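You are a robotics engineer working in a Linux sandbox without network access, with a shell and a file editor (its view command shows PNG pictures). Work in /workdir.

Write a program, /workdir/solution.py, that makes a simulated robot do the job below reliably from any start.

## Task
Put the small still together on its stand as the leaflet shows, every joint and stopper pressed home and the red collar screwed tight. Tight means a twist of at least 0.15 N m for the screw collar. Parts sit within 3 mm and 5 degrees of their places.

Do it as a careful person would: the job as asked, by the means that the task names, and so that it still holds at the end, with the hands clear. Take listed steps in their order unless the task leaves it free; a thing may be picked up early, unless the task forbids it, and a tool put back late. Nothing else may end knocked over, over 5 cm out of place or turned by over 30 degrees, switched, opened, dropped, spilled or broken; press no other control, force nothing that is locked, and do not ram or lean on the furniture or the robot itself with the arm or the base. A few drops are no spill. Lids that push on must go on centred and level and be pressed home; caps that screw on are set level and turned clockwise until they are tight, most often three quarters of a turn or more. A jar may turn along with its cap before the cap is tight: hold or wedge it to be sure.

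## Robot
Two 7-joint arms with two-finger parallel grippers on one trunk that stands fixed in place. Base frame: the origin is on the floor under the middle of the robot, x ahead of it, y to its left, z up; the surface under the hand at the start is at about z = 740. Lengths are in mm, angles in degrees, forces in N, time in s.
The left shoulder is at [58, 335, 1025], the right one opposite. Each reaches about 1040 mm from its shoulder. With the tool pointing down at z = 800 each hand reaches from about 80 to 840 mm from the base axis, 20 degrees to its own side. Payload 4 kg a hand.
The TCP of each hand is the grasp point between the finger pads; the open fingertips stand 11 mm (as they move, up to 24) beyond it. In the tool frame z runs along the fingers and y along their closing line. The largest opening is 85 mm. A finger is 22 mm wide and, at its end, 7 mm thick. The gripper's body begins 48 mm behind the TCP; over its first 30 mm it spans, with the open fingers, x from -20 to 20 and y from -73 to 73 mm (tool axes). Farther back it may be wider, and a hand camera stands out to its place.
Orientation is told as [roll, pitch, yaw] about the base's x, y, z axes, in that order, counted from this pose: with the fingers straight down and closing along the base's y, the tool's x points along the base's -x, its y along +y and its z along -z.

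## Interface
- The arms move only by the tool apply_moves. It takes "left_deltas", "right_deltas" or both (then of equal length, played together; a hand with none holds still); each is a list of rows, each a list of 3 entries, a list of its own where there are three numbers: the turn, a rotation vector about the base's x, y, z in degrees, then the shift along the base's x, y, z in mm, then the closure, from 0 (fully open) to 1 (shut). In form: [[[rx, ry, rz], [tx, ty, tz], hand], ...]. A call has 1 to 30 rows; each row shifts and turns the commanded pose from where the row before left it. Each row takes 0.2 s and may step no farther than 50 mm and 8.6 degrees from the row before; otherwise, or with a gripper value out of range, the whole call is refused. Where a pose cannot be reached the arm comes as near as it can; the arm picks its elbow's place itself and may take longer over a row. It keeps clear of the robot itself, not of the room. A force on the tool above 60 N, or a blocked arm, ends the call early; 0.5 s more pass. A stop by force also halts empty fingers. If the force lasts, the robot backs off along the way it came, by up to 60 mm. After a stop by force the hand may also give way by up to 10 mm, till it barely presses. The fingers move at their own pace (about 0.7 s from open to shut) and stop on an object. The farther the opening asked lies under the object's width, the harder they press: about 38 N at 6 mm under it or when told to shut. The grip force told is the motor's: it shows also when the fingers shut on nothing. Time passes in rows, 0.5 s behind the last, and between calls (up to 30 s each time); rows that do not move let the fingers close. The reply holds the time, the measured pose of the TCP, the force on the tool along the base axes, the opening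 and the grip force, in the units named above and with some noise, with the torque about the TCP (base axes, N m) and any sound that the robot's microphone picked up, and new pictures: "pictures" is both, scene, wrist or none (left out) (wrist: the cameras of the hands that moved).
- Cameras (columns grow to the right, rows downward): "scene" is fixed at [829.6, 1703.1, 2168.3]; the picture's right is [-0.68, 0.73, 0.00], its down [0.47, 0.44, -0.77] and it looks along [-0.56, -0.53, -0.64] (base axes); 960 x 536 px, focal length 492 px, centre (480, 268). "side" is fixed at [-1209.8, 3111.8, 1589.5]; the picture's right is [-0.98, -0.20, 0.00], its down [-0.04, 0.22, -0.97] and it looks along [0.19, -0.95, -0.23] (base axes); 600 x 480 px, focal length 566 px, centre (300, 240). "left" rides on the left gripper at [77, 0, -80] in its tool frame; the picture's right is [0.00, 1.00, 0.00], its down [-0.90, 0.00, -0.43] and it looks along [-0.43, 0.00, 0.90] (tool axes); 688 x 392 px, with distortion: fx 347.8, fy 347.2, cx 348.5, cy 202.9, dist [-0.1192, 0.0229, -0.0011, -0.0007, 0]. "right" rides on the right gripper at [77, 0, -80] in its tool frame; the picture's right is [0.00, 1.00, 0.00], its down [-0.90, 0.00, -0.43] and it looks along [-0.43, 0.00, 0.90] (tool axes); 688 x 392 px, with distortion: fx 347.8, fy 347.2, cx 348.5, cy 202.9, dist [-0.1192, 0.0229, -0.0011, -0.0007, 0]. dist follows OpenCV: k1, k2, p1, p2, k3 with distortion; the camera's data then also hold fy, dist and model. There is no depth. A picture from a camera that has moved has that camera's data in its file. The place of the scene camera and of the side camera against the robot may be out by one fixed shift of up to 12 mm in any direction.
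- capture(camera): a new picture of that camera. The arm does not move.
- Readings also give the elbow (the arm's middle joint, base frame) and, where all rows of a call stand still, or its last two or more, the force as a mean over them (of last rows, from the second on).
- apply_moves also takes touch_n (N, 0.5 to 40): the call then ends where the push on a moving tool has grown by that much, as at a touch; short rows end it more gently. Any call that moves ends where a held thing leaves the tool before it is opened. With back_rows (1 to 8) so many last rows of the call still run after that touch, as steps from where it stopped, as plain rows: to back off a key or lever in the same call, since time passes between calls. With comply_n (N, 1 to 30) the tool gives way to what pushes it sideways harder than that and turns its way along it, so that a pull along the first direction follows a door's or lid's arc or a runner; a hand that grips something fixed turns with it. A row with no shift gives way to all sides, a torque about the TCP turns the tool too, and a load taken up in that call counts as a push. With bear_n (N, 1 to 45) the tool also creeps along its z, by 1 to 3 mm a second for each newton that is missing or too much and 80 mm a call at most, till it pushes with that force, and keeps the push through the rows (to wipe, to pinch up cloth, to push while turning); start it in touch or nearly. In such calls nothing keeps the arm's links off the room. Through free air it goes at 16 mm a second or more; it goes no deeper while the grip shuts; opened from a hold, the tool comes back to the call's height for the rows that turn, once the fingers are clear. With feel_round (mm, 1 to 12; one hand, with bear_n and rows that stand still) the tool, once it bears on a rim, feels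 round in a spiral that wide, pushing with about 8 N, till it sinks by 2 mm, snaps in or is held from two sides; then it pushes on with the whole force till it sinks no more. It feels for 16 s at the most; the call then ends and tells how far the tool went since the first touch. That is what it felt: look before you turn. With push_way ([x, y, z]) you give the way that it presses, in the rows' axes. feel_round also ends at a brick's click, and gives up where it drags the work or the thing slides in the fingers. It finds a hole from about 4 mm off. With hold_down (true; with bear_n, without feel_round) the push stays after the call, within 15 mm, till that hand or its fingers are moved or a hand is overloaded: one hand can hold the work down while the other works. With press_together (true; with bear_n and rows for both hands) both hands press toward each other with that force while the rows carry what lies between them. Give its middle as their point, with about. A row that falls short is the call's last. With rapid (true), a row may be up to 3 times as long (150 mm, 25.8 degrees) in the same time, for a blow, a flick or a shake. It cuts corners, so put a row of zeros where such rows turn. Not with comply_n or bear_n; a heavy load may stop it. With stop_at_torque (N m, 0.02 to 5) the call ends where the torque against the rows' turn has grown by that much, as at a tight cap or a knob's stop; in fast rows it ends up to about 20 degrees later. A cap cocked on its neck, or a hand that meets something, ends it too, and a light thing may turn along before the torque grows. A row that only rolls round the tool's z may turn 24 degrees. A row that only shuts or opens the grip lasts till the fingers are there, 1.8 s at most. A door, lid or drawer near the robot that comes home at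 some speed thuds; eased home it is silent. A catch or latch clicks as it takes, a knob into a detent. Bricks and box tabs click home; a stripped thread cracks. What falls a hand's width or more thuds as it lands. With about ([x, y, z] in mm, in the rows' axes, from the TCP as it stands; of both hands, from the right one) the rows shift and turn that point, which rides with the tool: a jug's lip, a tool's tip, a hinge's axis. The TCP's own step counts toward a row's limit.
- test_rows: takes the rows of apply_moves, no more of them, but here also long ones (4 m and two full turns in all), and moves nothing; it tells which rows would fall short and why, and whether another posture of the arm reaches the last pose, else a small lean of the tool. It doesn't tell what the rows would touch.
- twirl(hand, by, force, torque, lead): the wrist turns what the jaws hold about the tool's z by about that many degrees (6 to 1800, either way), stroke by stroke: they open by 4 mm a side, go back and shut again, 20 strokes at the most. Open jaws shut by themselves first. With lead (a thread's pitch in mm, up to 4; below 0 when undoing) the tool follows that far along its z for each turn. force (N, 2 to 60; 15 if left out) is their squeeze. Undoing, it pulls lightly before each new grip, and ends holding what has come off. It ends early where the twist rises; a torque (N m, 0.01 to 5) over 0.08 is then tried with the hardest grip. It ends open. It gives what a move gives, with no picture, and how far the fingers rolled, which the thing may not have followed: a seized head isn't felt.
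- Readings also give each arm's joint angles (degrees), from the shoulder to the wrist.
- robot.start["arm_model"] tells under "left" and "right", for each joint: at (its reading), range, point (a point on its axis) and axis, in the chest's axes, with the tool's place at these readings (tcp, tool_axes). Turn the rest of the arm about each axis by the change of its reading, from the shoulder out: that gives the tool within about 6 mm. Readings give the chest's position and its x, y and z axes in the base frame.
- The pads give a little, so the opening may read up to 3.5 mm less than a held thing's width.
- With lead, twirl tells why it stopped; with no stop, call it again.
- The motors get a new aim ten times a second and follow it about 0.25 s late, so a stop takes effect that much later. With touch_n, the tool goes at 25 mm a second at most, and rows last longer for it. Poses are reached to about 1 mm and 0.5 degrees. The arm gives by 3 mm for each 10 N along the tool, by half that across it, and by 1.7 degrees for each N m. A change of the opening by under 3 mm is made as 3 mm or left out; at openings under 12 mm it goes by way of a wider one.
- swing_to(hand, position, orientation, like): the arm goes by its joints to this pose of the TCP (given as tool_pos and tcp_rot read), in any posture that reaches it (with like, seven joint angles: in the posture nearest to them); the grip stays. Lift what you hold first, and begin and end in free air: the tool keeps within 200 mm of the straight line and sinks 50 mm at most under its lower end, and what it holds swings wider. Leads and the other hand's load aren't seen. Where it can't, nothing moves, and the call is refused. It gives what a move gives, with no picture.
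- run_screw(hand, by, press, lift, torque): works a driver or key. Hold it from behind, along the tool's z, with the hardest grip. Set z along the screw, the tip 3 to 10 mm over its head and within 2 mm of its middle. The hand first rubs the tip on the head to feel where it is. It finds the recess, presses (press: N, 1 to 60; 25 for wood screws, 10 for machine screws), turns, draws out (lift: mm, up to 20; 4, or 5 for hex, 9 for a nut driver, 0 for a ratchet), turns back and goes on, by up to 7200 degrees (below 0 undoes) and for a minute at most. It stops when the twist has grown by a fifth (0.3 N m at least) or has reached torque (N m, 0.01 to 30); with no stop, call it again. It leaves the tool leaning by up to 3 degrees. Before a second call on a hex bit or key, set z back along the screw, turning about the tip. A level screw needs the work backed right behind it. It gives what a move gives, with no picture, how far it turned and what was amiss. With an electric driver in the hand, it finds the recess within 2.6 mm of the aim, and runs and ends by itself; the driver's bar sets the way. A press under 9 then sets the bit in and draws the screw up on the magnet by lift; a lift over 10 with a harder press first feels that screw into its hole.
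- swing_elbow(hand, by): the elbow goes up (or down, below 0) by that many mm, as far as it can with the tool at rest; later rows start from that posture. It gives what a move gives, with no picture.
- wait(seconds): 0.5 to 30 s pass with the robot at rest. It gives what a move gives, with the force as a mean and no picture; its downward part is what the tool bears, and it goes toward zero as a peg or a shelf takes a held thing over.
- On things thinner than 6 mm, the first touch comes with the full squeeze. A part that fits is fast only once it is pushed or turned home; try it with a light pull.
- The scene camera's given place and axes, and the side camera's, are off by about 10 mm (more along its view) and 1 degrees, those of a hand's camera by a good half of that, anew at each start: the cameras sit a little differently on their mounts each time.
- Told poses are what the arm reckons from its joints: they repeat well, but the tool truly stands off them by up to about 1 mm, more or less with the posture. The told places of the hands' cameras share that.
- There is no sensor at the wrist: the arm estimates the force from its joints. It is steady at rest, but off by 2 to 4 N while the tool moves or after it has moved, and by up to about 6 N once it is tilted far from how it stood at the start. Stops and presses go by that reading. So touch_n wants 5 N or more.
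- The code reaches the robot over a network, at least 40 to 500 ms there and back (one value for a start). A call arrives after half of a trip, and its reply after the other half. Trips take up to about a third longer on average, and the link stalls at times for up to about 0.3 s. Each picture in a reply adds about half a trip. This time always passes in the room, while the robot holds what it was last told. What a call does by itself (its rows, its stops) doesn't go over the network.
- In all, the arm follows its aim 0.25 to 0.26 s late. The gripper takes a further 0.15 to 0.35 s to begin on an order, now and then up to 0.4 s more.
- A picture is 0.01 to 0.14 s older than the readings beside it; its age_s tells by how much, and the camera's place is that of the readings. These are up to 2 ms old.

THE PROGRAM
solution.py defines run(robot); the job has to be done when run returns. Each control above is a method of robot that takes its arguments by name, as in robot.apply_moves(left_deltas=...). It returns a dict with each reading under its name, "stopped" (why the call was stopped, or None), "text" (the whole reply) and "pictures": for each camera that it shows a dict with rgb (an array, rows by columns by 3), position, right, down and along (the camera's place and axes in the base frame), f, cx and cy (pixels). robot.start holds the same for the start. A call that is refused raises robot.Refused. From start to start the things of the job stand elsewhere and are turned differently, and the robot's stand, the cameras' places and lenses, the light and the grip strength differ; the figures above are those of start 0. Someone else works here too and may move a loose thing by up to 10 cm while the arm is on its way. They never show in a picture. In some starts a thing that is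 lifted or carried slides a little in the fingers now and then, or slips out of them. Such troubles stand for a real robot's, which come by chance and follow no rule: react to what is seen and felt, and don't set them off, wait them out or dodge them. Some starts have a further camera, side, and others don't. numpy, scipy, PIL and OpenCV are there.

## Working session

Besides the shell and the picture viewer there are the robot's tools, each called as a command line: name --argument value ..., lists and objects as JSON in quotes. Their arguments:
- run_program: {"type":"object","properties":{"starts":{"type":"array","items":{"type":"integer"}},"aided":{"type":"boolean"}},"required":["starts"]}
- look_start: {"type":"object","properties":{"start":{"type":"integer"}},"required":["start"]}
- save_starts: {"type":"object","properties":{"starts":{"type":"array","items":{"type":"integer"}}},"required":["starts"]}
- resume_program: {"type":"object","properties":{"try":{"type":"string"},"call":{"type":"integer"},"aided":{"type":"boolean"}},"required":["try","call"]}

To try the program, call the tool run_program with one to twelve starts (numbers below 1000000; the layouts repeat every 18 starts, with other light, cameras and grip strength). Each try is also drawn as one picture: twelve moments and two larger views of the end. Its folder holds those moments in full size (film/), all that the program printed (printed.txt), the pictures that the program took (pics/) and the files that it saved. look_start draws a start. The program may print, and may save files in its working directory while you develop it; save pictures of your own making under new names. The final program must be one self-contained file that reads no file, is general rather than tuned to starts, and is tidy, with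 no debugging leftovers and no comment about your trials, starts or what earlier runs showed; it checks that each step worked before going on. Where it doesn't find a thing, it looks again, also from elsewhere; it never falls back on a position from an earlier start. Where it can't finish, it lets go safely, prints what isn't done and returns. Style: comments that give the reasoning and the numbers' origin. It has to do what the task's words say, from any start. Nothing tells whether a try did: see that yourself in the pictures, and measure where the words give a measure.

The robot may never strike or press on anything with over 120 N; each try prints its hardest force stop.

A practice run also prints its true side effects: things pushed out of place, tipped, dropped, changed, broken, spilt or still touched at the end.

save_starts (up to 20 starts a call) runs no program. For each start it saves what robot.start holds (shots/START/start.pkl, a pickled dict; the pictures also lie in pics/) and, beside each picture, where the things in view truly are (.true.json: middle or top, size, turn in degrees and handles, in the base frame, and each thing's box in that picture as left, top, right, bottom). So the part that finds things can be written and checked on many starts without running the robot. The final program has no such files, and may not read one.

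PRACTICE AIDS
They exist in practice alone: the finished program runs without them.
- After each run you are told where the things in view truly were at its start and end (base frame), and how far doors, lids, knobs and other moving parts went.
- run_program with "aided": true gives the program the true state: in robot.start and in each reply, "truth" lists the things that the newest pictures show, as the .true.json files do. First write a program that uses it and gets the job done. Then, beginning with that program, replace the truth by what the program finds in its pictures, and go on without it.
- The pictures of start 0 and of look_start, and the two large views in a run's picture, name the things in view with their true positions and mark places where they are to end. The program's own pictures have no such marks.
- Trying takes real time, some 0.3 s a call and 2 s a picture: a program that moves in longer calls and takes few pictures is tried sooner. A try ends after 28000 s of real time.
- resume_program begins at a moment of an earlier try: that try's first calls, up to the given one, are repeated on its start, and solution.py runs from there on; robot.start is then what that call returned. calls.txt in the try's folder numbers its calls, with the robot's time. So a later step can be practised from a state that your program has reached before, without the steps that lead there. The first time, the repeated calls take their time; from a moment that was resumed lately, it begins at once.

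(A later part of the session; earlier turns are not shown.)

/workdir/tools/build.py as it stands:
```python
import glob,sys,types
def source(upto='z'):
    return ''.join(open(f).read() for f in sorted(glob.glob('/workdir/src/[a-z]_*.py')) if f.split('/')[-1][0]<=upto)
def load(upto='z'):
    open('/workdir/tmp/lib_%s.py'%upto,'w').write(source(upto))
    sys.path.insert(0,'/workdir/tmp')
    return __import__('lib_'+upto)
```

```bash
cd /workdir && sed -n 330,521p src/i_job.py
```

```text
        self.let_go(arm, move.grasp.opening)
        self.places[name] = pose(upright(self.places[name])[:3, :3], self.seat(step)[:3, 3])
        if name == "bridge":
            self.move_tower(upright(self.tower_foot()))
        self.placer = arm

    def over(self, point, gap, opening, tilts, angle=0.0, arms=None):
        """Brings a hand over that point of the still, with room to turn by angle about it. Gives its arm,
        and the tool's pose with the middle between the fingertips at the point."""
        R = (turn(np.outer(np.arange(0, 360, 15.0), Z))[:, None] @ turn(np.outer(tilts, Y)) @ TOOL_DOWN).reshape(-1, 3, 3)
        T, arms = pose(R, point - fingertip(gap) * R[:, :, 2]), arms or self.arms
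        turns = pose(p=point) @ spin(np.linspace(0, angle, 1 + int(np.ceil(abs(angle) / 15)))) @ pose(p=-point)
        ways = np.concatenate([shifted(T[:, None], np.outer((28, 12), Z)), turns @ T[:, None]], 1)
        # What the hand holds turns with it, so on that way only the column can be in its way.
        room = np.minimum(room_for(hand_balls(opening), ways[:, :3], self.things(), 20).min(1) + 3,
                          room_for(hand_balls(opening), ways[:, 2:], PARTS["column"].solids.at(self.places["column"]), 20).min(1))
        cost = np.where(room > 1, (20 - room) / 8 + 20 * tilt_cost(T[:, 2, 2]), np.inf)
        found = [arm.reach(ways, Solids.union([self.room, self.things()])) for arm in arms]
        costs = np.array([cost + strain + np.abs(q - arm.q).max(1) / 100 for arm, (q, strain) in zip(arms, found)])
        a, k = np.unravel_index(np.argmin(costs), costs.shape)
        say("  over", arms[a].side, costs[a, k], angle_between(T[k, :3, 2], -Z), room[k])
        if not np.isfinite(costs[a, k]):
            raise NoWay("no hand can get over that part of the still")
        arms[a].set_gap(opening)
        self.go(arms[a], ways[k])
        return arms[a], T[k]

    def face_tower(self):
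        """Turns the cold tower by its top socket toward where the side arm points away from the hot one.
        Tells whether it was seen to stand so already."""
        names, foot = [name for name in TOWER if name in self.fitted], self.tower_foot()
        top = PARTS[names[:3][-1]].rods[2].b
        points = np.concatenate([carry(self.places[name], PARTS[name].marks) for name in names[1:]])
        if not self.sight_tower(self.look(self.placer.other, points, 2, *names)):
            raise Trouble("the cold tower can't be made out")
        angle = wrap(-90 - heading(self.tower_foot()[:3, 0]))
        if abs(angle) < 2.5:
            return True
        leaning = carry(self.places[names[:3][-1]], [top])[0]
        point = np.append(foot[:2, 3], leaning[2] - 14)
        opening = 38 + 2 * np.linalg.norm(leaning[:2] - point[:2])
        arm, T = self.over(point, 24.6, opening, (0,), angle)
        arm.settle(T)
        arm.set_gap(10)
        for share in (0.5, 1):
            arm.move(T @ spin(-share * angle), step=9)
        self.move_tower(self.tower_foot() @ spin(angle))
        arm.set_gap(opening)
        arm.back_off(self.world(arm))
        self.placer = arm
        return False

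    def locate(self, step):
        """Looks for a fitted part on its seat or on the way down to it, and gives how far above it it is.
        Where it is not, it counts as loose again."""
        name, T = step.name, self.places[step.name]
        tries, views = pose(p=np.outer(np.arange(0, min(step.depth, 30) + 1, 5.0), Z)), [self.view(self.placer)]
        for least in (0.45, 0.3):
            found, score = self.measure(name, T, views, doubt(1.5, 3, 2, 2), tries)
            say("  after", score, found[:3, 3] - T[:3, 3], angle_between(found[:3, 2], Z), off(name, found))
            if score > least:
                return found
            if least > 0.4:
                views = self.look(self.placer.other, carry(T, PARTS[name].marks), 3, name, step.base)
        self.fitted.remove(name)
        self.inspect(name)
        raise Trouble(f"the {name} didn't stay in its place")

    def press_on(self, step, T, force, x=0.0):
        """Presses with the fingertips on the top of the leg at x of the part at T. Gives how far above its seat
        they then felt it to be."""
        top = max((r for r in PARTS[step.name].rods if r.a[0] == r.b[0] == x), key=lambda r: r.b[2])
        gap, point = max(0, 2 * top.rb - 13), carry(T, [top.b])[0]  # the 7 mm thick fingers cover the rim on either side
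        arm, tool = self.over(point, gap, gap, (0, 8, -8, 16, -16))
        tool = shifted(tool, (carry(self.places[step.name], [top.b])[0, 2] - point[2] + min(top.rb, 11) * abs(tool[2, 0])) * Z)
        arm.settle(shifted(tool, (point[2] - carry(self.places[step.name], [top.b])[0, 2] + 10) * Z))
        arm.press(force, self.lower(arm, tool) + 4)
        left, self.placer = arm.T[2, 3] - tool[2, 3], arm
        say("  pressed on", left)
        arm.back_off(self.world(arm))
        return left

    def tighten(self, T):
        """The left hand screws the collar at T down while the right one keeps the bridge from turning along.
        Tells whether it took the torque."""
        (arm, holder), bridge, point = self.arms, self.places["bridge"], carry(T, [(0, 0, 8)])[0]
        tool = self.over(point, 26, 38, (0,), arms=[arm])[1]
        # The turning fingers sweep 60 mm round the collar, and the camera 105 mm.
        swept = [Solids.cylinder(point + up * Z, point + 400 * Z, radius) for up, radius in ((0, 60), (85, 105))]
        things = Solids.union([self.things("bridge"), arm.solids(), *swept])
        move = self.planner("bridge", things, [holder]).move(bridge, bridge[None], 0)
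        if not move:
            raise NoWay("the bridge can't be held")
        say("  holder", move.cost, angle_between((bridge @ move.grasp.T)[:3, 2], -Z), move.grasp.T[:3, 3], move.grasp.width)
        holder.set_gap(move.grasp.opening)
        self.go(holder, pick_way(bridge @ move.grasp.T)[:5], make_room=False)
        try:
            holder.move(bridge @ move.grasp.T, step=3, touch=10)
            holder.set_gap(max(0, move.grasp.width - 15))
            seen, score = self.measure("collar", T, [self.view(arm)], doubt(0.3, 1, 2, 0.3))
            say("  collar", score, seen[:3, 3] - T[:3, 3], off("collar", seen))
            arm.settle(shifted(tool, (seen - T)[:3, 3] * (score > 0.3) * (1, 1, 0)))
            for _ in range(3):
                reply = arm.call("twirl", hand=arm.side, by=540, force=25, torque=TIGHT, lead=3)
                say("  twirl", arm.T[:3, 3] - tool[:3, 3], [l for l in reply["text"].split("\n") if not l.startswith(("left_", "right_", "chest", "clock"))], {k: v for k, v in reply.items() if not k.startswith(("left_", "right_", "chest", "text", "truth", "pict"))})
                if reply["stopped"]:
                    return True
            return False
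        finally:
            for hand, opening in ((arm, 40), (holder, move.grasp.opening)):
                hand.set_gap(opening)
                hand.back_off(self.world(hand))

    def secure(self, step):
        """Does the next thing that a fitted part needs, and tells whether it is all done."""
        name, snaps = step.name, self.placer.snaps
        if name not in self.home:
            T = self.locate(step)
            left = T[2, 3] - self.places[name][2, 3]
            if name == "collar":
                home = self.tighten(T)
            elif step.press:
                self.press_on(step, T, 36, SPAN * (name == "bridge"))
                home = self.placer.snaps > snaps
            else:
                # The bush is too small to see whether it is cocked, so it is always pressed level.
                home = left < 4 and name != "bush" or self.press_on(step, T, 15) < 2.5
            if not home:
                raise Trouble(f"the {name} isn't home")
            self.home.add(name)
        return name not in ("adaptor", "drying tube") or self.face_tower()

    def advance(self, step):
        """Does the next thing that brings this step's part nearer to its seat."""
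        name = step.name
        for arm in self.arms:
            if arm.holds:
                self.put_down(arm)
        if name in self.missing() or self.missing() - self.unfound:
            self.take_stock(self.survey())
            self.unfound = self.missing()
            if name in self.unfound:
                raise Trouble(f"the {name} wasn't found")
        lifted = shifted(self.places[name], np.outer(np.arange(6, BACK, 4), Z))
        falling = shifted(self.seat(step), np.outer(np.arange(0, step.depth + HOVER, 5), Z))
        if self.set_aside(self.near(name, falling, 6) + self.near(name, lifted, -1)):
            return
        move, final = self.plan(step)
        if not move:
            if not self.set_aside(self.near(name, np.array([self.places[name], self.seat(step)]), 90)):
                raise Trouble(f"no way was found to take the {name}")
            return
        say(name, move.arm.side, final, move.cost, move.goal[:3, 3], heading(move.goal[:3, 0]), "tilts", angle_between((self.places[name] @ move.grasp.T)[:3, 2], -Z), angle_between((move.goal @ move.grasp.T)[:3, 2], -Z))
        self.pick(name, move)
        if final:
            self.insert(move.arm, step, move)
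        else:
            self.put_down(move.arm, move)

    def do(self, step):
        troubles = []
        for _ in range(12):
            try:
                if step.name not in self.fitted:
                    self.advance(step)
                elif self.secure(step):
                    return
            except Trouble as trouble:
                say("!!", trouble)
                troubles.append(trouble)
                if len(troubles) > 4:
                    break
        raise troubles[-1] if troubles else Trouble(f"the {step.name} couldn't be fitted")

    def prepare(self):
        self.get_to_know()
        for name in self.cornered():
            try:
                self.set_aside([name])
            except Trouble as trouble:
                say("!!", trouble)
                break


def run(robot):
    job = Job(robot)
    job.prepare()
    for step in STEPS:
        if step.name not in job.home:
            job.do(step)
    for arm in job.arms:
        job.park(arm)
```

```bash
cd /workdir && cat src/g_plan.py
```

```text
# ---------------------------------------------------------------- choosing grasps
# Costs have no unit: 1 is about as bad as a tool that leans by 60 degrees, or 8 mm less room than one would like.

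BACK = 50.0  # how far a hand starts behind its grasp, and lifts a part before it carries it
HOVER = 14.0  # a part is lined up this far above the mouth that it goes into


@dataclass
class Grasps:
    """Tool poses in a part's frame, with the width held, the opening on the way there and a cost."""
    T: np.ndarray
    width: np.ndarray
    opening: np.ndarray
    cost: np.ndarray

    def __getitem__(self, which):
        return Grasps(self.T[which], self.width[which], self.opening[which], self.cost[which])

    def by_size(self):
        for width, opening in set(zip(self.width, self.opening)):
            yield width, opening, np.flatnonzero((self.width == width) & (self.opening == opening))


@dataclass
class Move:
    """A way to take a part from where it is to the pose goal."""
    arm: Arm
    grasp: Grasps
    goal: np.ndarray
    cost: float


def distinct(T):
    """The different ones among the poses, and which of these each pose is."""
    keys = np.round(T[..., :3, :].reshape(-1, 12) + 0.003, 2) @ np.sqrt(np.arange(2.5, 14))
    _, first, which = np.unique(keys, return_index=True, return_inverse=True)
    return T.reshape(-1, 4, 4)[first], which.reshape(T.shape[:-2])


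def across(length, width):
    """Grasps that close along y on a handle that runs up the z axis, and their costs. Each slants against
    the handle, which at some place crosses the pads' middle line at some depth behind their tips."""
    tip = fingertip(width)
    slant, place, depth, flip = (a.ravel() for a in np.meshgrid(
        np.radians(np.arange(0, 181, 15)), np.arange(length + 6, -7, -max(3.0, length / 9)), (1, 4, 8, 12, 17), (1, -1)))
    z = -np.stack([np.sin(slant), 0 * slant, np.cos(slant)], -1)
    G = distinct(pose(frame(z, np.cross(np.outer(flip, Y), z)), np.outer(place, Z) - (tip - depth)[:, None] * z))[0]
    x, _, behind = np.moveaxis(carry(inverse(G), np.outer(np.arange(0.25, length, 0.5), Z)) - tip * Z, -1, 0)
    touch = (np.abs(x) < 10.5) & (behind < -0.5) & (behind > -36)
    line = 0.5 * touch.sum(1)
    # A long line of touch in the pads' outer half holds best.
    off = np.hypot(*(np.sum(touch * v, 1) / (2 * line + 1e-9) for v in (x, behind + 11)))
    return G[line > 3.9], (np.maximum(0, 16 - line) / 8 + off / 15)[line > 3.9]


def grasps(name, T):
    """All grasps of a part at T that come from above and close within 30 degrees of level."""
    shape, handles, found = PARTS[name], [], []
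    for r in (shape.rods[k] for k in HANDLES[name]):
        up = T[2, :3] if angle_between(T[2, :3], r.b - r.a) % 172 > 8 else X
        handles.append((pose(frame(r.b - r.a, up), r.a) @ spin(np.arange(0, 360, 15.0)), np.linalg.norm(r.b - r.a),
                        r.ra + r.rb, 1.5 * (r.ra != r.rb or r.b[0] == 45)))
    if name in ENDS:
        low, high, radius = ENDS[name]
        up = unit(T[2, :3] * (1, 1, 0) + 1e-6 * X)
        handles.append((pose(frame(up, np.cross(Z, up)), (low + high) / 2 * Z - radius * up) @ spin(np.array([0, 180.0])),
                        2 * radius, high - low, 1.0))
    for frames, length, width, dislike in handles:
        G, cost = across(length, width)
        G = frames[:, None] @ G
        lever = np.linalg.norm(carry(G, [(0, 0, fingertip(width) - 11)])[..., 0, :] - shape.middle, axis=-1)
        roll, down = np.abs(T[2] @ G)[..., 1], -(T[2] @ G)[..., 2]
        able, cost = (roll < 0.53) & (down > -0.1), cost + dislike + lever / 80 + 2 * roll
        # The fingers come 6 mm off either side, or where there is no room for that, 3 mm.
        found += [(G[able], np.full(able.sum(), width), np.full(able.sum(), width + spare), cost[able] + extra)
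                  for spare, extra in ((12, 0.0), (6, 1.5))]
    return Grasps(*(np.concatenate(column) for column in zip(*found)))


def tilt_cost(tool_z):
    return (np.degrees(np.arccos(np.clip(-tool_z, -1, 1))) / 60) ** 2


def pick_way(T):
    """The tool's poses on the way to the grasp T and up from it."""
    return np.array([*(T @ pose(p=-back * Z) for back in (BACK, 30, 15, 6, 0)), *(shifted(T, up * Z) for up in (10, 25, BACK))])


def place_way(T, rise):
    """The tool's poses on the way down to T from that much higher, and back out from there."""
    return np.array([*(shifted(T, up * Z) for up in np.linspace(rise, 0, 6)), *(T @ pose(p=-back * Z) for back in (6, 15, 25))])


class Planner:
    """Finds out how a part can be moved among the other things."""

    def __init__(self, name, arms, bench, things, shunned):
        self.name, self.arms, self.bench, self.things, self.shunned = name, arms, bench, things, shunned

    def costs(self, grasps, places):
        """For each arm, grasp and pose of the part, what it costs to have the hand there."""
        costs = np.full((len(self.arms), len(grasps.T), len(places)), np.inf)
        for width, opening, some in grasps.by_size():
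            T, which = distinct(places @ grasps.T[some, None])
            balls, cost = hand_balls(width, opening), np.full((len(self.arms), len(T)), np.inf)
            able = np.flatnonzero(room_for(balls, T, self.bench, 5) > 1.0)
            room = room_for(balls, T[able], self.things, 12)
            able, room = able[room > 0.8], room[room > 0.8]
            # An arm that reaches over to the other side crowds the other arm.
            cost[:, able] = [arm.strain(T[able]) + np.maximum(0, -arm.sign * T[able, 1, 3]) / 250 for arm in self.arms]
            cost[:, able] += (12 - room) / 8 + tilt_cost(T[able, 2, 2])
            # A hand that lies nearly flat on the table leaves its body too little room.
            cost += 8 * ((T[:, 2, 2] > -0.45) & (T[:, 2, 3] < TABLE + 45))
            for bad in self.shunned:
                cost += 3 * (np.abs((T - bad) * (60, 60, 60, 1)).max((1, 2)) < 20)
            costs[:, some] = cost[:, which]
        return costs

    def batches(self, T, goals):
        """The grasps that the hand can make on the part itself, the most promising first, each batch
        with the least that a move by one of them can cost."""
        every = grasps(self.name, T)
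        ups = np.unique(np.round(goals[:, 2, :3], 2), axis=0)
        least = every.cost + tilt_cost(every.T[:, :3, 2] @ T[2, :3]) + tilt_cost(every.T[:, :3, 2] @ ups.T).min(1)
        for batch in np.split(np.argsort(least), 300 * 2 ** np.arange(8)):
            some = every[batch]
            able = np.zeros(len(batch), bool)
            for width, opening, i in some.by_size():
                i = i[room_for(hand_balls(width), T @ some.T[i], self.bench, 5) > 1.0]
                able[i] = room_for(hand_balls(width + 1.5, opening), some.T[i], PARTS[self.name].solids, 5) > 0
            if able.any():
                yield some[able], least[batch[0]]

    def guess(self, starts, goals, worst=9.0):
        """For each of several starts that differ by place and heading alone, about what a move from there costs."""
        best = np.full(len(starts), np.inf)
        for some, least in self.batches(starts[0], goals):
            if least + 1 > min(worst, np.median(best), best.min() + 2):
                break
            costs = some.cost + self.costs(some, goals).min(2)
            few = np.argsort(costs.min(0))[:200]
            best = np.minimum(best, (costs[:, few, None] + self.costs(some[few], starts)).min((0, 1)))
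        return best

    def move(self, T, goals, rise, dislike=0.0, worst=16.0):
        """The cheapest Move from T to one of the goals, coming down from rise above it, or None."""
        best = Move(None, None, None, worst)
        # The less a part is turned, the shorter is its way through the air.
        dislike = dislike + np.linalg.norm(turn_of(goals[:, :3, :3] @ T[:3, :3].T), axis=1) / 300
        for some, least in self.batches(T, goals):
            if least + 1 + np.min(dislike) > best.cost:
                break
            first = some.cost + self.costs(some, T[None])[..., 0]
            able = (first < best.cost).any(0)
            costs = first[:, able, None] + self.costs(some[able], goals) + dislike
            for _ in range(40):
                if costs.min(initial=np.inf) > best.cost:
                    break
                best = min(best, self.try_cheapest(costs, some[able], T, goals, rise), key=lambda move: move.cost)
        return best if best.arm else None

    def by_way_of(self, T, places, dislike, goals, rise, worst):
        """The cheapest Move to one of these places from which another leads on to the goals, or None.
        Its cost is that of both."""
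        onward, sure = self.guess(places, goals), np.zeros(len(places), bool)
        for _ in range(8):
            move = self.move(T, places, HOVER, dislike + onward, worst)
            if not move:
                return None
            k = np.argmin(np.abs(places - move.goal).sum((1, 2)))
            if sure[k]:
                return move
            then = self.move(move.goal, goals, rise)
            sure[k], extra = True, then.cost - onward[k] if then else np.inf
            if extra < 1:
                return move
            # Places with the same heading are most likely as much worse than they seemed.
            alike = np.abs(places - move.goal)[:, :3, :3].max((1, 2)) < 0.01
            onward += np.where(alike & ~sure, min(extra, 6), 0)
            onward[k] += extra
        return None

    def try_cheapest(self, costs, some, T, goals, rise):
        """Goes through the whole ways of the cheapest entry in costs, and takes it out."""
        a, g, k = np.unravel_index(np.argmin(costs), costs.shape)
        move, grasp = Move(self.arms[a], some[g], goals[k], costs[a, g, k]), some.T[g]
        world = Solids.union([self.bench, self.things])
        for at, way, empty, others in ((T, pick_way(T @ grasp), slice(5), T[None]),
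                                       (goals[k], place_way(goals[k] @ grasp, rise), slice(6, None), goals)):
            clear = min(room_for(hand_balls(some.opening[g]), way[empty], Solids.union([world, PARTS[self.name].solids.at(at)])).min(),
                        room_for(hand_balls(some.width[g]), way, world).min()) > 0.5
            extra = max(0, move.arm.reach(way[None], world)[1][0] - move.arm.strain(at @ grasp)) if clear else np.inf
            move.cost += extra
            if extra > 0.5:
                # What is wrong with this pose is most likely wrong with those right beside it, too.
                apart = np.abs((others @ some.T[:, None] - at @ grasp) * (60, 60, 60, 1)).max((-1, -2))
                costs[a] += np.where(apart < (12 if clear else 2), extra, 0)
        costs[a, g, k] = np.inf
        return move
```

```bash
cd /workdir && cat src/h_bench.py; cat tmp/dbg.py; cat tools/fake.py
```

```text
# ---------------------------------------------------------------- knowing what is where

AT_REST = doubt(3, 10, 10, 1.5)  # a part that rests as it usually does
ASKEW = doubt(10, 10, 10, 6)  # one that leans on something or lies on top of it
UNMOVED = doubt(0.5, 1, 0.5, 0.5)
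MAST = Solids.box((-160, -110, 0), (60, 110, 1700))


def room_round(stand):
    """The bench with the walls ahead and on the right and the next table on the left. The stand is bolted
    to the bench's middle; these distances from it are measured."""
    boxes = [((-800, -612, -700), (447, 602, 0)), ((-900, -900, -700), (700, -612, 1500)),
             ((447, -900, -700), (700, 900, 1500)), ((-900, 602, -700), (700, 1200, 60))]
    return Solids.union([*(Solids.box(stand + low, stand + high) for low, high in boxes), MAST])


def at_rest(name, T, table):
    """The usual rest that T is near to, at T's place and heading; or T itself if there is none."""
    middle = PARTS[name].middle
    for rest in usual_rests(name, table):
        if name not in BRANCHED:
            # A round part is rolled about its axis till the same side is up.
            rest = rest @ spin(heading(rest[2, :3]) - heading(T[2, :3]))
        off = angle_between(rest[2, :3], T[2, :3])
        if off < 4.5 and abs((carry(T, [middle]) - carry(rest, [middle]))[0, 2]) < 2.5:
            R = turn(off * unit(np.cross(T[:3, :3] @ rest[2, :3], Z))) @ T[:3, :3]
            return pose(R, np.append(carry(T, [middle])[0, :2], carry(rest, [middle])[0, 2]) - R @ middle)
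    return T


class Bench:
    """The two arms and what they know of the things before them."""

    def __init__(self, robot):
        self.arms = [Arm(robot, side) for side in SIDES]
        self.arms[0].other, self.arms[1].other = self.arms[::-1]
        self.places, self.fitted = {}, []
        # Till the stand is found, all that the parts, the leaflet or the wall might take up is avoided.
        self.room = Solids.union([Solids.box((200, -700, 0), (1100, 700, TABLE + 160)), MAST,
                                  Solids.box((880, -330, 0), (1100, 330, TABLE + 270)),
                                  Solids.box((-300, -900, 0), (1100, -550, 2000))])

    @property
    def table(self):
        return self.places["stand"][2, 3]

    def loose(self):
        """The parts that are known to lie about."""
        return [name for name in PARTS if name in self.places and name not in self.fitted]

    def missing(self):
        return PARTS.keys() - self.places.keys()

    def things(self, *without):
        return Solids.union(SHAPES[name].solids.at(T) for name, T in self.places.items() if name not in without)

    def world(self, arm, *without):
        """All that this arm has to keep clear of."""
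        return Solids.union([self.room, self.things(*without), arm.other.solids(), arm.other.claim])

    def screens(self, *without):
        """What may hide a thing's edges; a little smaller than it is, so that what rests on it shows."""
        things = Solids.union(SHAPES[name].opaque.at(T) for name, T in self.places.items() if name not in without)
        return Solids(things.T, things.half - 1.5, things.round)

    def view(self, arm):
        view, other = arm.view(), arm.other
        view.other_arm = other.solids(other.holds)
        return view

    def go(self, arm, way, make_room=True):
        """Brings an arm to the first of these poses, in a posture from which it can go through them all,
        and has the other arm make room for that."""
        way, other = np.reshape(way, (-1, 4, 4)), arm.other
        q, cost = arm.reach(way[None], Solids.union([self.room, self.things()]))
        if not np.isfinite(cost[0]):
            raise NoWay(f"the {arm.side} arm can't reach its place")
        arm.claim, other.claim = arm.sweep(q[0], way[[0, len(way) // 2, -1]]), Solids()
        if make_room and other.room(other.q, arm.claim) < 40:
            self.park(other)
        try:
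            arm.travel(q[0], way[0], self.world(arm))
        except NoWay:
            if not make_room:
                raise
            self.park(other)
            arm.travel(q[0], way[0], self.world(arm))

    def park(self, arm):
        """Takes an arm out of the way, high up on its own side."""
        spots = np.array([(340, 370, 1100), (200, 440, 1130), (520, 430, 1200), (120, 470, 1300)]) * (1, arm.sign, 1)
        T = pose(turn(np.outer(np.arange(0, 360, 45.0), Z))[:, None] @ turn([[0, 0, 0], [0, -30, 0], [0, -20, 0], [0, -70, 0]]) @ TOOL_DOWN, spots)
        T, world = T.reshape(-1, 4, 4), Solids.union([self.room, self.things(), arm.other.solids()])
        q, cost = arm.reach(T[:, None], world)
        cost += np.abs(q - arm.q).max(1) / 40 + np.arange(len(T)) % 4 / 2 + (40 - arm.room(q, world)) / 2
        cost += (40 - arm.room(q, arm.other.claim)) / 2
        if np.abs(q[np.argmin(cost)] - arm.q).max() > 10:
            arm.travel(q[np.argmin(cost)], T[np.argmin(cost)], world)

    def overlook(self, spots):
        """Pictures straight down on these spots from 410 mm, or from higher up where the still is in the way."""
        views = []
        for arm in self.arms:
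            self.park(arm.other)
            for x, y in (spot for spot in spots if (spot[1] > 0) == (arm.sign > 0)):
                high = [pose(frame(-Z, -Y), (x, y, TABLE + up)) @ inverse(arm.eye.mount) for up in (410, 480, 550)]
                for T in (T for T in high if room_for(arm.balls(), T, self.world(arm)) > 15):
                    with contextlib.suppress(NoWay):
                        self.go(arm, T)
                        views.append(self.view(arm))
                        break
        return views

    def survey(self):
        """Pictures of the whole bench; each spot shows in two or more."""
        return self.overlook([(x, side * y) for side in (1, -1)
                              for x, y in ((380, 130), (610, 130), (820, 150), (820, 370), (610, 370), (380, 370))])

    def volume(self, views, low=None, high=None):
        """Sorts the views' pixels by colour, leaving out those of the fixtures that have it themselves."""
        stand = self.places["stand"][:3, 3]
        for view in views:
            view.classify(Solids.box(stand + (-320, -603, -40), stand + (440, 600, -2)))
            for name in FIXTURES.keys() & self.places.keys():
                own = {"stand": ("white", "black"), "leaflet": COLOURS}.get(name, ("brown",))
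                view.unknown[view.cover(FIXTURES[name].solids.at(self.places[name]))] |= sum(1 << COLOURS.index(c) for c in own)
        return Volume(views, stand[:2] - (320, 605) if low is None else low, stand[:2] + (445, 605) if high is None else high)

    def get_to_know(self):
        """Finds out how the cameras sit and where the fixtures and the parts are."""
        fingers = []
        for arm in self.arms:
            self.park(arm)
            for gap in (OPEN, 50, 17, OPEN):
                arm.set_gap(gap)
                fingers.append(arm.view())
            rough_mount(fingers[-1])
        calibrate(fingers, [])
        views = self.survey()
        for view in views:
            view.classify(Solids.box((280, -500, TABLE - 40), (980, 500, TABLE - 2)))
        volume = Volume(views, (300, -400), (760, 400))
        for name, shape in FIXTURES.items():
            found = search(shape, volume, [pose(p=(0, 0, TABLE + 4.5 * (name == "leaflet")))], doubt(0.02, 5, 10, 3),
                           None, np.arange(-20, 21, 2.0))
            if not found:
                raise Trouble(f"the {name} wasn't found")
            self.places[name] = found[0][1]
            volume = self.volume(views)
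        self.places = dict(zip(FIXTURES, calibrate(fingers + views, [(FIXTURES[name], self.places[name]) for name in FIXTURES])))
        self.room = room_round(self.places["stand"][:3, 3])
        self.take_stock(views)

    def fits(self, name, views):
        """How well a part shows at its place, from 0 to 1. One that is there reaches 0.6 to 0.9."""
        return self.measure(name, self.places[name], views, UNMOVED)[1] if name in self.places else 0.0

    def take_stock(self, views):
        """Goes through pictures of the whole bench for the parts that are missing or have moved."""
        for name in self.loose():
            if self.fits(name, views) < 0.45:
                del self.places[name]
        sought, volume = [name for name in PARTS if name in self.missing()], self.volume(views)
        self.find(sought, volume, usual_rests, AT_REST)
        for name in sorted(sought, key=lambda name: -self.fits(name, views)):
            if self.fits(name, views) < 0.35:
                self.find_askew(name, volume)
            if 0 < self.fits(name, views) < 0.6:
                self.inspect(name)

    def find(self, names, volume, rests, sure):
        """Looks for these parts anew, wherever no other thing is known to be."""
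        for name in names:
            self.places.pop(name, None)
        candidates = [(score, name, T) for name in names
                      for score, T in search(PARTS[name], volume, rests(name, self.table), sure, self.screens()) if score > 0.15]
        for name, (score, T) in share_out(candidates, self.things("wide rack", "long rack")).items():
            self.places[name] = at_rest(name, T, self.table)

    def find_askew(self, name, volume):
        """Tries all odd rests of a part, and takes one that fits clearly better than the place it has."""
        T, score = self.places.get(name), self.fits(name, volume.views)
        self.find([name], volume, odd_rests, ASKEW)
        if T is not None and self.fits(name, volume.views) < score + 0.05:
            self.places[name] = T

    def inspect(self, name):
        """Looks closely for a part within 100 mm of where it was last seen."""
        middle = carry(self.places[name], [PARTS[name].middle])[0]
        arm = self.arms[int(middle[1] < 0)]
        self.park(arm.other)
        views = self.look(arm, middle + 100 * level(np.arange(0, 360, 90.0)), 3, name, lowest=50)
        volume = self.volume(views, middle[:2] - 190, middle[:2] + 190)
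        self.find([name], volume, usual_rests, AT_REST)
        if self.fits(name, views) < 0.55:
            self.find_askew(name, volume)
        if self.fits(name, views) < 0.35:
            self.places.pop(name, None)

    def look(self, arm, points, count, *about, lowest=25):
        """Close pictures of these points on the things named in about, from well different sides."""
        points, views = np.asarray(points, float), []
        middle = (points.min(0) + points.max(0)) / 2
        size = np.linalg.norm(points - middle, axis=1).max()
        bearing, rise, far, roll = (a.ravel() for a in np.meshgrid(
            np.arange(0, 360, 15.0), (lowest, lowest + 15, lowest + 30), max(175, 2.3 * size) * np.array([1, 1.25, 1.55]), (0, 90, 180, 270.0)))
        out = np.cos(np.radians(rise))[:, None] * level(bearing) + np.sin(np.radians(rise))[:, None] * Z
        cameras = pose(frame(-out, np.cross(Z, out)), middle + far[:, None] * out) @ spin(roll)
        tools, world, arm.claim = cameras @ inverse(arm.eye.mount), self.world(arm), Solids()
        # Rays go to a ring round each point; white behind a point makes frosted glass hard to see.
        ends = (points[:, None] + 9 * level(np.arange(0, 360, 60.0))).reshape(-1, 3)
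        eyes = cameras[:, None, :3, 3]
        hidden = Solids.union([self.things(*about), arm.other.solids(*about)]).cross(ends + 12 * unit(eyes - ends), eyes).mean(1)
        white = Solids.union(FIXTURES[name].solids.at(self.places[name]) for name in ("stand", "leaflet"))
        cost = 8 * hidden + 3 * white.cross(ends, ends + 900 * unit(ends - eyes)).mean(1) + far / 60 + (rise - lowest) / 40
        # The hand stays off the table as far as it can, since a loose part may have been moved.
        room, height = room_for(arm.balls(), tools, world, 45), room_for(arm.balls(), tools, self.room, 100)
        cost += np.where(room > 22, arm.strain(tools) + (45 - room) / 20 + (100 - height) / 30, np.inf)
        while len(views) < count and np.isfinite(cost.min()):
            near = np.linalg.norm(tools[:, :3, 3] - arm.T[:3, 3], axis=1) / 500
            best = np.argsort(cost + near)[:min(12, np.isfinite(cost).sum())]
            q, strain = arm.reach(tools[best, None], world)
            cost[best] += np.maximum(0, strain - arm.strain(tools[best]))
            k = np.argmin((cost + near)[best] + np.abs(q - arm.q).max(1) / 150)
            if cost[best[k]] < cost.min() + 1.5:
                with contextlib.suppress(NoWay):
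                    arm.travel(q[k], tools[best[k]], Solids.union([self.room, self.things(), arm.other.solids()]))
                    views.append(self.view(arm))
                    # The next line of sight should cross this one at 60 to 120 degrees.
                    cost += np.maximum(0, np.abs(out @ out[best[k]]) - 0.5) * 14
                cost[best[k]] = np.inf
        return views

    def measure(self, name, T, views, sure, tries=np.eye(4)[None]):
        """The pose near T that fits the views best and how well it does, from 0 to 1. tries are other
        poses to start from, in the thing's own frame."""
        return best_fit(SHAPES[name], T, views, sure, self.screens(name), tries)

import pickle,time,re,base64,zlib
TRUE={"heating block":"heating block","cork mat":"cork mat","flask":"boiling flask","cooling block":"cooling block","column":"fractionating column","receiver":"graduated receiver","gauze":"copper gauze roll","adaptor":"vent adaptor","sleeve":"lagging sleeve","condenser":"coil condenser","drying tube":"drying tube","bridge":"still bridge","plug":"vent plug","bush":"sealing bush","stopper":"joint stopper","collar":"screw collar","thermometer":"stem thermometer"}
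TRUTH={};CALLS=[0];JOB=[];START={};CLOCK=[0];FINE=True
np.set_printoptions(precision=1,suppress=True,linewidth=200)
def say(*a):
    t=' '.join('%.2f'%x if isinstance(x,(float,np.floating)) else re.sub(r'\s+',' ',str(x)).replace('[ ','[').replace('-0. ','0 ').replace('. ',' ').replace('.]',']') for x in a if x is not None)
    with open('say.txt','a') as f: f.write('%d %s%s\n'%(CALLS[0],t,'' if t[0]==' ' else ' @%d'%CLOCK[0]))
def off(name,T):
    t=TRUTH.get(TRUE.get(name))
    if t: return 'err%s t%s'%(carry(T,[PARTS[name].middle])[0]-t['centre'],t.get('tilt'))
class Spy:
    def __init__(s,r): s.r=r;s.start={**START,**r.start};s.Refused=r.Refused
    def __getattr__(s,n):
        def f(**k):
            try: r=getattr(s.r,n)(**k)
            except s.r.Refused as e: say('  refused',n,str(e));raise
            CALLS[0]+=1;CLOCK[0]=r.get('clock',CLOCK[0])
            tr=r.get('truth') or []
            for t in (tr['things'] if isinstance(tr,dict) else tr): TRUTH[t['name']]=t
            odd=[l for l in r['text'].split('\n') if l and not re.match(r'(left|right)[_ ]|clock|chest|taken|stops so far|stopped in row \d+ \(\w+ hand\): the force on the tool changed by as',l)]
            if odd and n!='capture' and n!='twirl': say('  note',' | '.join(odd)[:200])
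            with open('text.txt','a') as f: f.write('#%d %s %s\n%s\n'%(CALLS[0],n,{a:b for a,b in k.items() if 'deltas' not in a and a not in('position','orientation','like')},r['text']))
            return r
        return f
_view=Arm.view
def view(self):
    v=_view(self)
    if JOB:
        j=JOB[0];v.call=CALLS[0]
        pickle.dump(dict(side=self.side,lens=v.lens,told=v.told,gap=v.gap,grey=self.eye.grey,mount=self.eye.mount,shift=self.eye.shift,places=dict(j.places),fitted=list(j.fitted),truth=dict(TRUTH),jpg=cv2.imencode('.jpg',v.rgb,[1,96,cv2.IMWRITE_JPEG_SAMPLING_FACTOR,cv2.IMWRITE_JPEG_SAMPLING_FACTOR_444])[1],
            arms=[(a.T,a.q,a.gap,a.holds,a.grip) for a in j.arms]),open('v%04d.pkl'%CALLS[0],'wb'))
    return v
Arm.view=view
_press=Arm.press
def press(self,force,give,step=3.0):
    out,z0,rows=[],self.T[2,3],self.rows
    def logged(*a,**k):
        r=rows(*a,**k);out.append('%.1f:%.0f'%(self.T[2,3]-z0,self.force[2]));side.append(self.force[:2]);return r
    self.rows,side=logged,[]
    try: return _press(self,force,give,1.5 if FINE else step)
    finally: del self.rows;say('  press',' '.join(out),side[-2] if len(side)>1 else None)
Arm.press=press
def wrap_log(name):
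    f=getattr(Job,name)
    def g(self,*a,**k):
        before=dict(self.places);r=f(self,*a,**k)
        ch=[n for n in PARTS if (n in before)!=(n in self.places) or n in before and np.abs(before[n]-self.places[n]).max()>0.01]
        def bad(n):
            t=TRUTH.get(TRUE[n]);return not t or np.linalg.norm(carry(self.places[n],[PARTS[n].middle])[0]-t['centre'])>3.5
        if len(ch)>8: ch=[n for n in ch if n not in self.places or TRUTH and bad(n)]
        say(name,[x for x in a if isinstance(x,str)],'; '.join('%s %s'%(n,'%s t%d %s'%(carry(self.places[n],[PARTS[n].middle])[0].round(),angle_between(self.places[n][:3,2],Z),off(n,self.places[n]) or '') if n in self.places else 'gone') for n in ch),'missing',sorted(self.missing()));return r
    setattr(Job,name,g)
wrap_log('take_stock');wrap_log('inspect')
_advance=Job.advance
def advance(self,step):
    if not any(a.holds for a in self.arms):
        pickle.dump(dict(start={k:v for k,v in START.items() if k!='pictures' and k!='truth'},places=self.places,fitted=self.fitted,arms=[(a.eye.mount,a.eye.shift,a.eye.grey,a.lag,a.closure) for a in self.arms],calls=CALLS[0]),open('s%04d.pkl'%CALLS[0],'wb'))
    return _advance(self,step)
Job.advance=advance
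_init=Job.__init__
def init(self,robot): _init(self,robot);JOB.append(self)
Job.__init__=init
_run=run
def run(robot):
    import traceback
    if 'RESUME' in globals():
        S=pickle.loads(zlib.decompress(base64.b64decode(RESUME[min(RESUME,key=lambda t:abs(t-robot.start['clock']))])));START.update(S['start']);CALLS[0]=S['calls']
        K=Kinematics.__init__;Kinematics.__init__=lambda s,start,side:K(s,S['start'],side)
        def prepare(self):
            self.places,self.fitted=S['places'],S['fitted'];self.room=room_round(self.places['stand'][:3,3]);self.unfound=self.missing();self.home=set(self.fitted)
            for a,x in zip(self.arms,S['arms']): a.eye.mount,a.eye.shift,a.eye.grey,a.lag,a.closure=x
            for a in self.arms: a.set_gap(OPEN*(1-a.closure))
        Job.prepare=prepare
    else: START.update(robot.start)
    try: _run(Spy(robot))
    except Exception: say(traceback.format_exc()[-700:]);print(traceback.format_exc()[-300:])
    print('cpu',round(time.process_time()),'calls',CALLS[0],'fitted',len(JOB[0].fitted))
"A robot without physics or pictures, to catch errors in the planning and bookkeeping."
import sys;sys.path.insert(0,'/workdir/tools')
import os
os.environ['OPENBLAS_NUM_THREADS']='1'
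import build,pickle,time,numpy as np,re
np.set_printoptions(precision=1,suppress=True,linewidth=200)
L=build.load('x');globals().update({k:v for k,v in vars(L).items() if k[0]!='_'})
VERBOSE='-v' in sys.argv
def say(*a):
    if VERBOSE or not str(a[0]).startswith('  ') or 'cornered' in str(a[0]): print(' '.join('%.1f'%x if isinstance(x,(float,np.floating)) else str(x) for x in a if x is not None),flush=True)
L.say=say;L.off=lambda *a:None
class Fake:
    class Refused(Exception): pass
    def __init__(s,n):
        s.start=pickle.load(open(f'/workdir/shots/{n}/start.pkl','rb'));s.r=dict(s.start);s.kin={k:Kinematics(s.start,k) for k in SIDES};s.t=0;s.calls=0;s.pics=0;s.job=None;s.width={k:0 for k in SIDES}
        for k in SIDES: s.put(k,np.array(s.r[k+'_joint angles']))
    def put(s,k,q):
        T=s.kin[k].forward(q)[0];s.r.update({k+'_joint angles':q,k+'_tool_pos':T[:3,3],k+'_tcp_rot':told_angles(T),'stopped':None,'text':''});s.calls+=1;return dict(s.r)
    def swing_to(s,hand,position,orientation,like):
        T=pose(Rotation.from_euler('xyz',orientation,degrees=True).as_matrix()@TOOL_DOWN,position);q=s.kin[hand].follow(np.array(like),T)[0]
        s.t+=1.2+np.abs(q-s.r[hand+'_joint angles']).max()/28;return s.put(hand,q)
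    def apply_moves(s,left_deltas=None,right_deltas=None,**o):
        k='left' if left_deltas else 'right';q=np.array(s.r[k+'_joint angles']);T=s.kin[k].forward(q)[0];assert len(left_deltas or right_deltas)<=30
        for r,t,c in left_deltas or right_deltas:
            assert np.linalg.norm(t)<=50 and np.linalg.norm(r)<=8.6
            T=pose(turn(r)@T[:3,:3],T[:3,3]+t);q,ok=s.kin[k].follow(q,T);s.t+=0.2
            if not ok: print('!! row falls short',k,q)
        g=85*(1-c)
        if g>s.width[k]+1 and s.job.arms[k=='right'].holds is None and s.r[k+'_finger_gap']==s.width[k]: s.width[k]=0
        s.r[k+'_finger_gap']=max(g,s.width[k]);s.t+=0.7;return s.put(k,q)
    def twirl(s,hand,**k): return {**s.put(hand,np.array(s.r[hand+'_joint angles'])),'stopped':'tight'}
def poses_of(n):
    return dict(pickle.load(open('/workdir/tmp/poses2.pkl','rb'))[n])
def play(n):
    r=Fake(n);j=r.job=Job(r);F=poses_of(n)
    j.places={k:(at_rest(k,T,F['stand'][2,3]) if k in PARTS else T) for k,T in F.items() if T is not None};j.room=room_round(F['stand'][:3,3])
    def view(a): r.pics+=1;return type('V',(),{'eye':a.eye})
    Arm.view=view;L.best_fit=lambda shape,T,*a,**k:(T,0.8);Arm.press=lambda a,*x:setattr(a,"heard",a.heard+1)
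    lower=Job.lower
    def l2(arm,T,*a,**k):
        h=lower(j,arm,T,*a,**k)
        if h<0: arm.move(T);h=0
        return h
    j.lower=l2;j.get_to_know=lambda:None;j.inspect=lambda name:None
    pick=Job.pick
    def p2(s,name,move):
        move.arm.set_gap(move.grasp.opening);r.width[move.arm.side]=move.grasp.width
        try: pick(s,name,move)
        except Trouble: r.width[move.arm.side]=0;raise
    j.pick=lambda name,move:p2(j,name,move)
    return r,j
if __name__=='__main__':
  for n in [int(a) for a in sys.argv[1:] if a[0]!='-']:
    r,j=play(n);t0=time.time();print('== layout',n);j.prepare()
    for st in STEPS:
        try: j.do(st)
        except Trouble as e:
            print('!!',st.name,repr(e));j.places[st.name]=j.seat(st);j.fitted.append(st.name)
            for a in j.arms: a.holds=None;r.width[a.side]=0
    print('robot %.0f s, %d calls, %d pics, cpu %.0f'%(r.t,r.calls,r.pics,time.time()-t0))
```

```bash
cd /workdir && ls runs | tail -12; ls runs/010_start0/ | head -50; grep -v '^[0-9]*   ' runs/010_start0/say.txt | tail -32 | cut -c1-170; cat tools/mk.py; cat src/b_kin.py
```

```text
006_start9
007_start0
008_start12
009_start12
009_start13
009_start8
010_start0
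010_start12
010_start13
010_start8
011_start0
012_start0
calls.txt
film
film.png
pics
printed.txt
s0075.pkl
s0107.pkl
s0134.pkl
s0170.pkl
s0207.pkl
s0239.pkl
s0290.pkl
s0323.pkl
s0357.pkl
s0409.pkl
s0452.pkl
s0496.pkl
s0575.pkl
s0600.pkl
s1084.pkl
s1166.pkl
s1266.pkl
s1311.pkl
s1399.pkl
s1427.pkl
s1454.pkl
s1481.pkl
s1507.pkl
s1534.pkl
say.txt
solution.py
text.txt
v0003.pkl
v0005.pkl
v0007.pkl
v0009.pkl
v0013.pkl
v0015.pkl
v0017.pkl
v0019.pkl
v0024.pkl
v0027.pkl
v0029.pkl
v0031.pkl
v0033.pkl
v0037.pkl
v0043.pkl
v0046.pkl
v0048.pkl
v0050.pkl
1520  note stops so far: 4, the hardest at 67 N
1522  note stops so far: 4, the hardest at 67 N
1524  note stops so far: 4, the hardest at 67 N
1525  note stops so far: 4, the hardest at 67 N
1526  note stops so far: 4, the hardest at 67 N
1528  note stops so far: 4, the hardest at 67 N
1529  note stops so far: 4, the hardest at 67 N
1531  note stops so far: 4, the hardest at 67 N
1532  note stops so far: 4, the hardest at 67 N
1534  note stops so far: 5, the hardest at 67 N | stopped (right hand): the force on the tool passed its limit at 63 N (the readings are from after the stop); the command
1534 !! the right arm was stopped (right hand): the force on the tool passed its limit at 63 N (the readings are from after the stop); the commanded pose is now the measu
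1535  note stops so far: 5, the hardest at 67 N
1536  note stops so far: 5, the hardest at 67 N
1537  note stops so far: 5, the hardest at 67 N
1538  note stops so far: 5, the hardest at 67 N
1539  note stops so far: 5, the hardest at 67 N
1541  note stops so far: 5, the hardest at 67 N
1542  note stops so far: 5, the hardest at 67 N
1543  note stops so far: 5, the hardest at 67 N
1545  note stops so far: 5, the hardest at 67 N
1547  note stops so far: 5, the hardest at 67 N
1549  note stops so far: 5, the hardest at 67 N
1551  note stops so far: 5, the hardest at 67 N
1552  note stops so far: 5, the hardest at 67 N
1553  note stops so far: 5, the hardest at 67 N
1555  note stops so far: 5, the hardest at 67 N
1556  note stops so far: 5, the hardest at 67 N
1558  note stops so far: 5, the hardest at 67 N
1559  note stops so far: 5, the hardest at 67 N
1561  note stops so far: 6, the hardest at 67 N | stopped (right hand): the force on the tool passed its limit at 63 N (the readings are from after the stop); the command
1561 !! the right arm was stopped (right hand): the force on the tool passed its limit at 63 N (the readings are from after the stop); the commanded pose is now the measu
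1561 Traceback (most recent call last): File "solution.py", line 2046, in run try: _run(Spy(robot)) ~~~~^^^^^^^^^^^^ File "solution.py", line 1968, in run job.do(step) ~~
"mk.py [extra files] [state.pkl ...]"
import sys,os,base64,zlib;sys.path.insert(0,'/workdir/tools')
import build
R={}
for f in sys.argv[1:]:
    if f.endswith('.pkl'):
        n=int(f[-8:-4]);t=[float(l.split()[1]) for l in open(os.path.dirname(f)+'/calls.txt') if l.split()[0]==str(n)][0]
        R[t]=base64.b64encode(zlib.compress(open(f,'rb').read()))
src=build.source('z')+''.join(open(f).read() for f in sys.argv[1:] if f.endswith('.py'))+('RESUME=%r\n'%R if R else '')
compile(src,'solution.py','exec');open('/workdir/solution.py','w').write(src)

# ---------------------------------------------------------------- arm kinematics

TOOL_DOWN = np.diag([-1.0, 1.0, -1.0])  # the tool's axes where roll, pitch and yaw read zero


def told_pose(reply, side):
    R = Rotation.from_euler("xyz", reply[side + "_tcp_rot"], degrees=True).as_matrix()
    return pose(R @ TOOL_DOWN, reply[side + "_tool_pos"])


def told_angles(T):
    """Roll, pitch and yaw of a tool pose, in a way that also holds at a pitch of 90 degrees."""
    R = T[:3, :3] @ TOOL_DOWN
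    yaw = heading(R[:, 0])
    R = turn(-yaw * Z) @ R
    return [float(angle) for angle in (*np.degrees(np.arctan2([-R[1, 2], -R[2, 0]], [R[1, 1], R[0, 0]])), yaw)]


def axis_turn(axis, angle):
    K = np.cross(np.eye(3), axis)
    a = np.radians(angle)[..., None, None]
    return np.eye(3) + np.sin(a) * K + (1 - np.cos(a)) * (K @ K)


class Kinematics:
    """One arm as robot.start tells it, turned back to where all joints read zero (straight up)."""

    def __init__(self, start, side):
        model = start["arm_model"][side]
        self.low, self.high = np.array(model["range"], float).T
        T = pose(np.array(start["chest axes"]).T, start["chest position"])
        self.points, self.axes = np.zeros((7, 3)), np.zeros((7, 3))
        for j, (point, axis, at) in enumerate(zip(model["point"], unit(model["axis"]), model["at"])):
            self.points[j], self.axes[j] = carry(T, [point])[0], T[:3, :3] @ axis
            R = turn(-at * axis)
            T = T @ pose(R, point - R @ point)
        self.tool = T @ pose(frame(model["tool_axes"][2], model["tool_axes"][0]), model["tcp"])
        self.shoulder = np.append(self.points[0, :2], self.points[1, 2])
        self.upper, self.fore, self.wrist = np.diff([*self.points[[1, 3, 5], 2], self.tool[2, 3]])
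        self.signs = np.sign(self.axes.sum(1))

    def forward(self, q):
        """Tool poses, and a point on and the direction of every joint's axis."""
        R, t, points, axes = np.eye(3), np.zeros(q.shape[:-1] + (3,)), [], []
        for j in range(7):
            points.append(t + R @ self.points[j])
            R = R @ axis_turn(self.axes[j], q[..., j])
            t = points[-1] - R @ self.points[j]
            axes.append(R @ self.axes[j])
        return pose(R, t) @ self.tool, np.stack(points, -2), np.stack(axes, -2)

    def follow(self, q, T, rounds=4):
        """Joint angles near q that reach T (damped Newton steps), and whether they do."""
        for i in range(rounds + 1):
            now, points, axes = self.forward(q)
            # Turns count at a lever of 300 mm, about the hand's length.
            miss = np.concatenate([T[..., :3, 3] - now[..., :3, 3],
                                   300 * np.radians(turn_of(T[..., :3, :3] @ np.swapaxes(now[..., :3, :3], -1, -2)))], -1)
            if i == rounds:
                return q, (np.linalg.norm(miss, axis=-1) < 1.0) & (self.slack(q) > 0)
            J = np.concatenate([np.cross(axes, now[..., None, :3, 3] - points), 300 * axes], -1)
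            step = J @ np.linalg.solve(np.swapaxes(J, -1, -2) @ J + 16 * np.eye(6), miss[..., None])
            q = q + np.degrees(step[..., 0])

    def slack(self, q):
        """How far the nearest joint is from its end; a nearly straight elbow counts as an end."""
        return np.minimum(np.minimum(q - self.low, self.high - q).min(-1), q[..., 3] - 10)

    def postures(self, T, swivel, flip):
        """Closed-form joint angles with the elbow turned by swivel from its highest place and the wrist
        bent to the side flip (+1 or -1). Offsets of up to 12 mm in the arm are left to follow()."""
        to_wrist = T[..., :3, 3] - self.wrist * T[..., :3, 2] - self.shoulder
        d = np.linalg.norm(to_wrist, axis=-1, keepdims=True)
        u = to_wrist / d
        along = (self.upper ** 2 - self.fore ** 2 + d ** 2) / (2 * d)
        out = np.sqrt(np.maximum(self.upper ** 2 - along ** 2, 1.0))
        up = unit(Z - u * u[..., 2:])
        s = np.radians(swivel)[..., None]
        elbow = along * u + out * (np.cos(s) * up + np.sin(s) * np.cross(u, up))
        R3 = frame(elbow, to_wrist - elbow)
        bend = angle_between(elbow, to_wrist - elbow)
        R7 = np.swapaxes(R3 @ axis_turn(Y, bend), -1, -2) @ T[..., :3, :3] @ self.tool[:3, :3].T

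        def zyz(R, side):
            return [np.degrees(np.arctan2(side * R[..., 1, 2], side * R[..., 0, 2])),
                    side * np.degrees(np.arccos(np.clip(R[..., 2, 2], -1, 1))),
                    np.degrees(np.arctan2(side * R[..., 2, 1], -side * R[..., 2, 0]))]
        q = np.stack(np.broadcast_arrays(*zyz(R3, 1), bend, *zyz(R7, flip)), -1) * self.signs
        return q, (d[..., 0] < self.upper + self.fore) & (self.slack(q) > 0)
```

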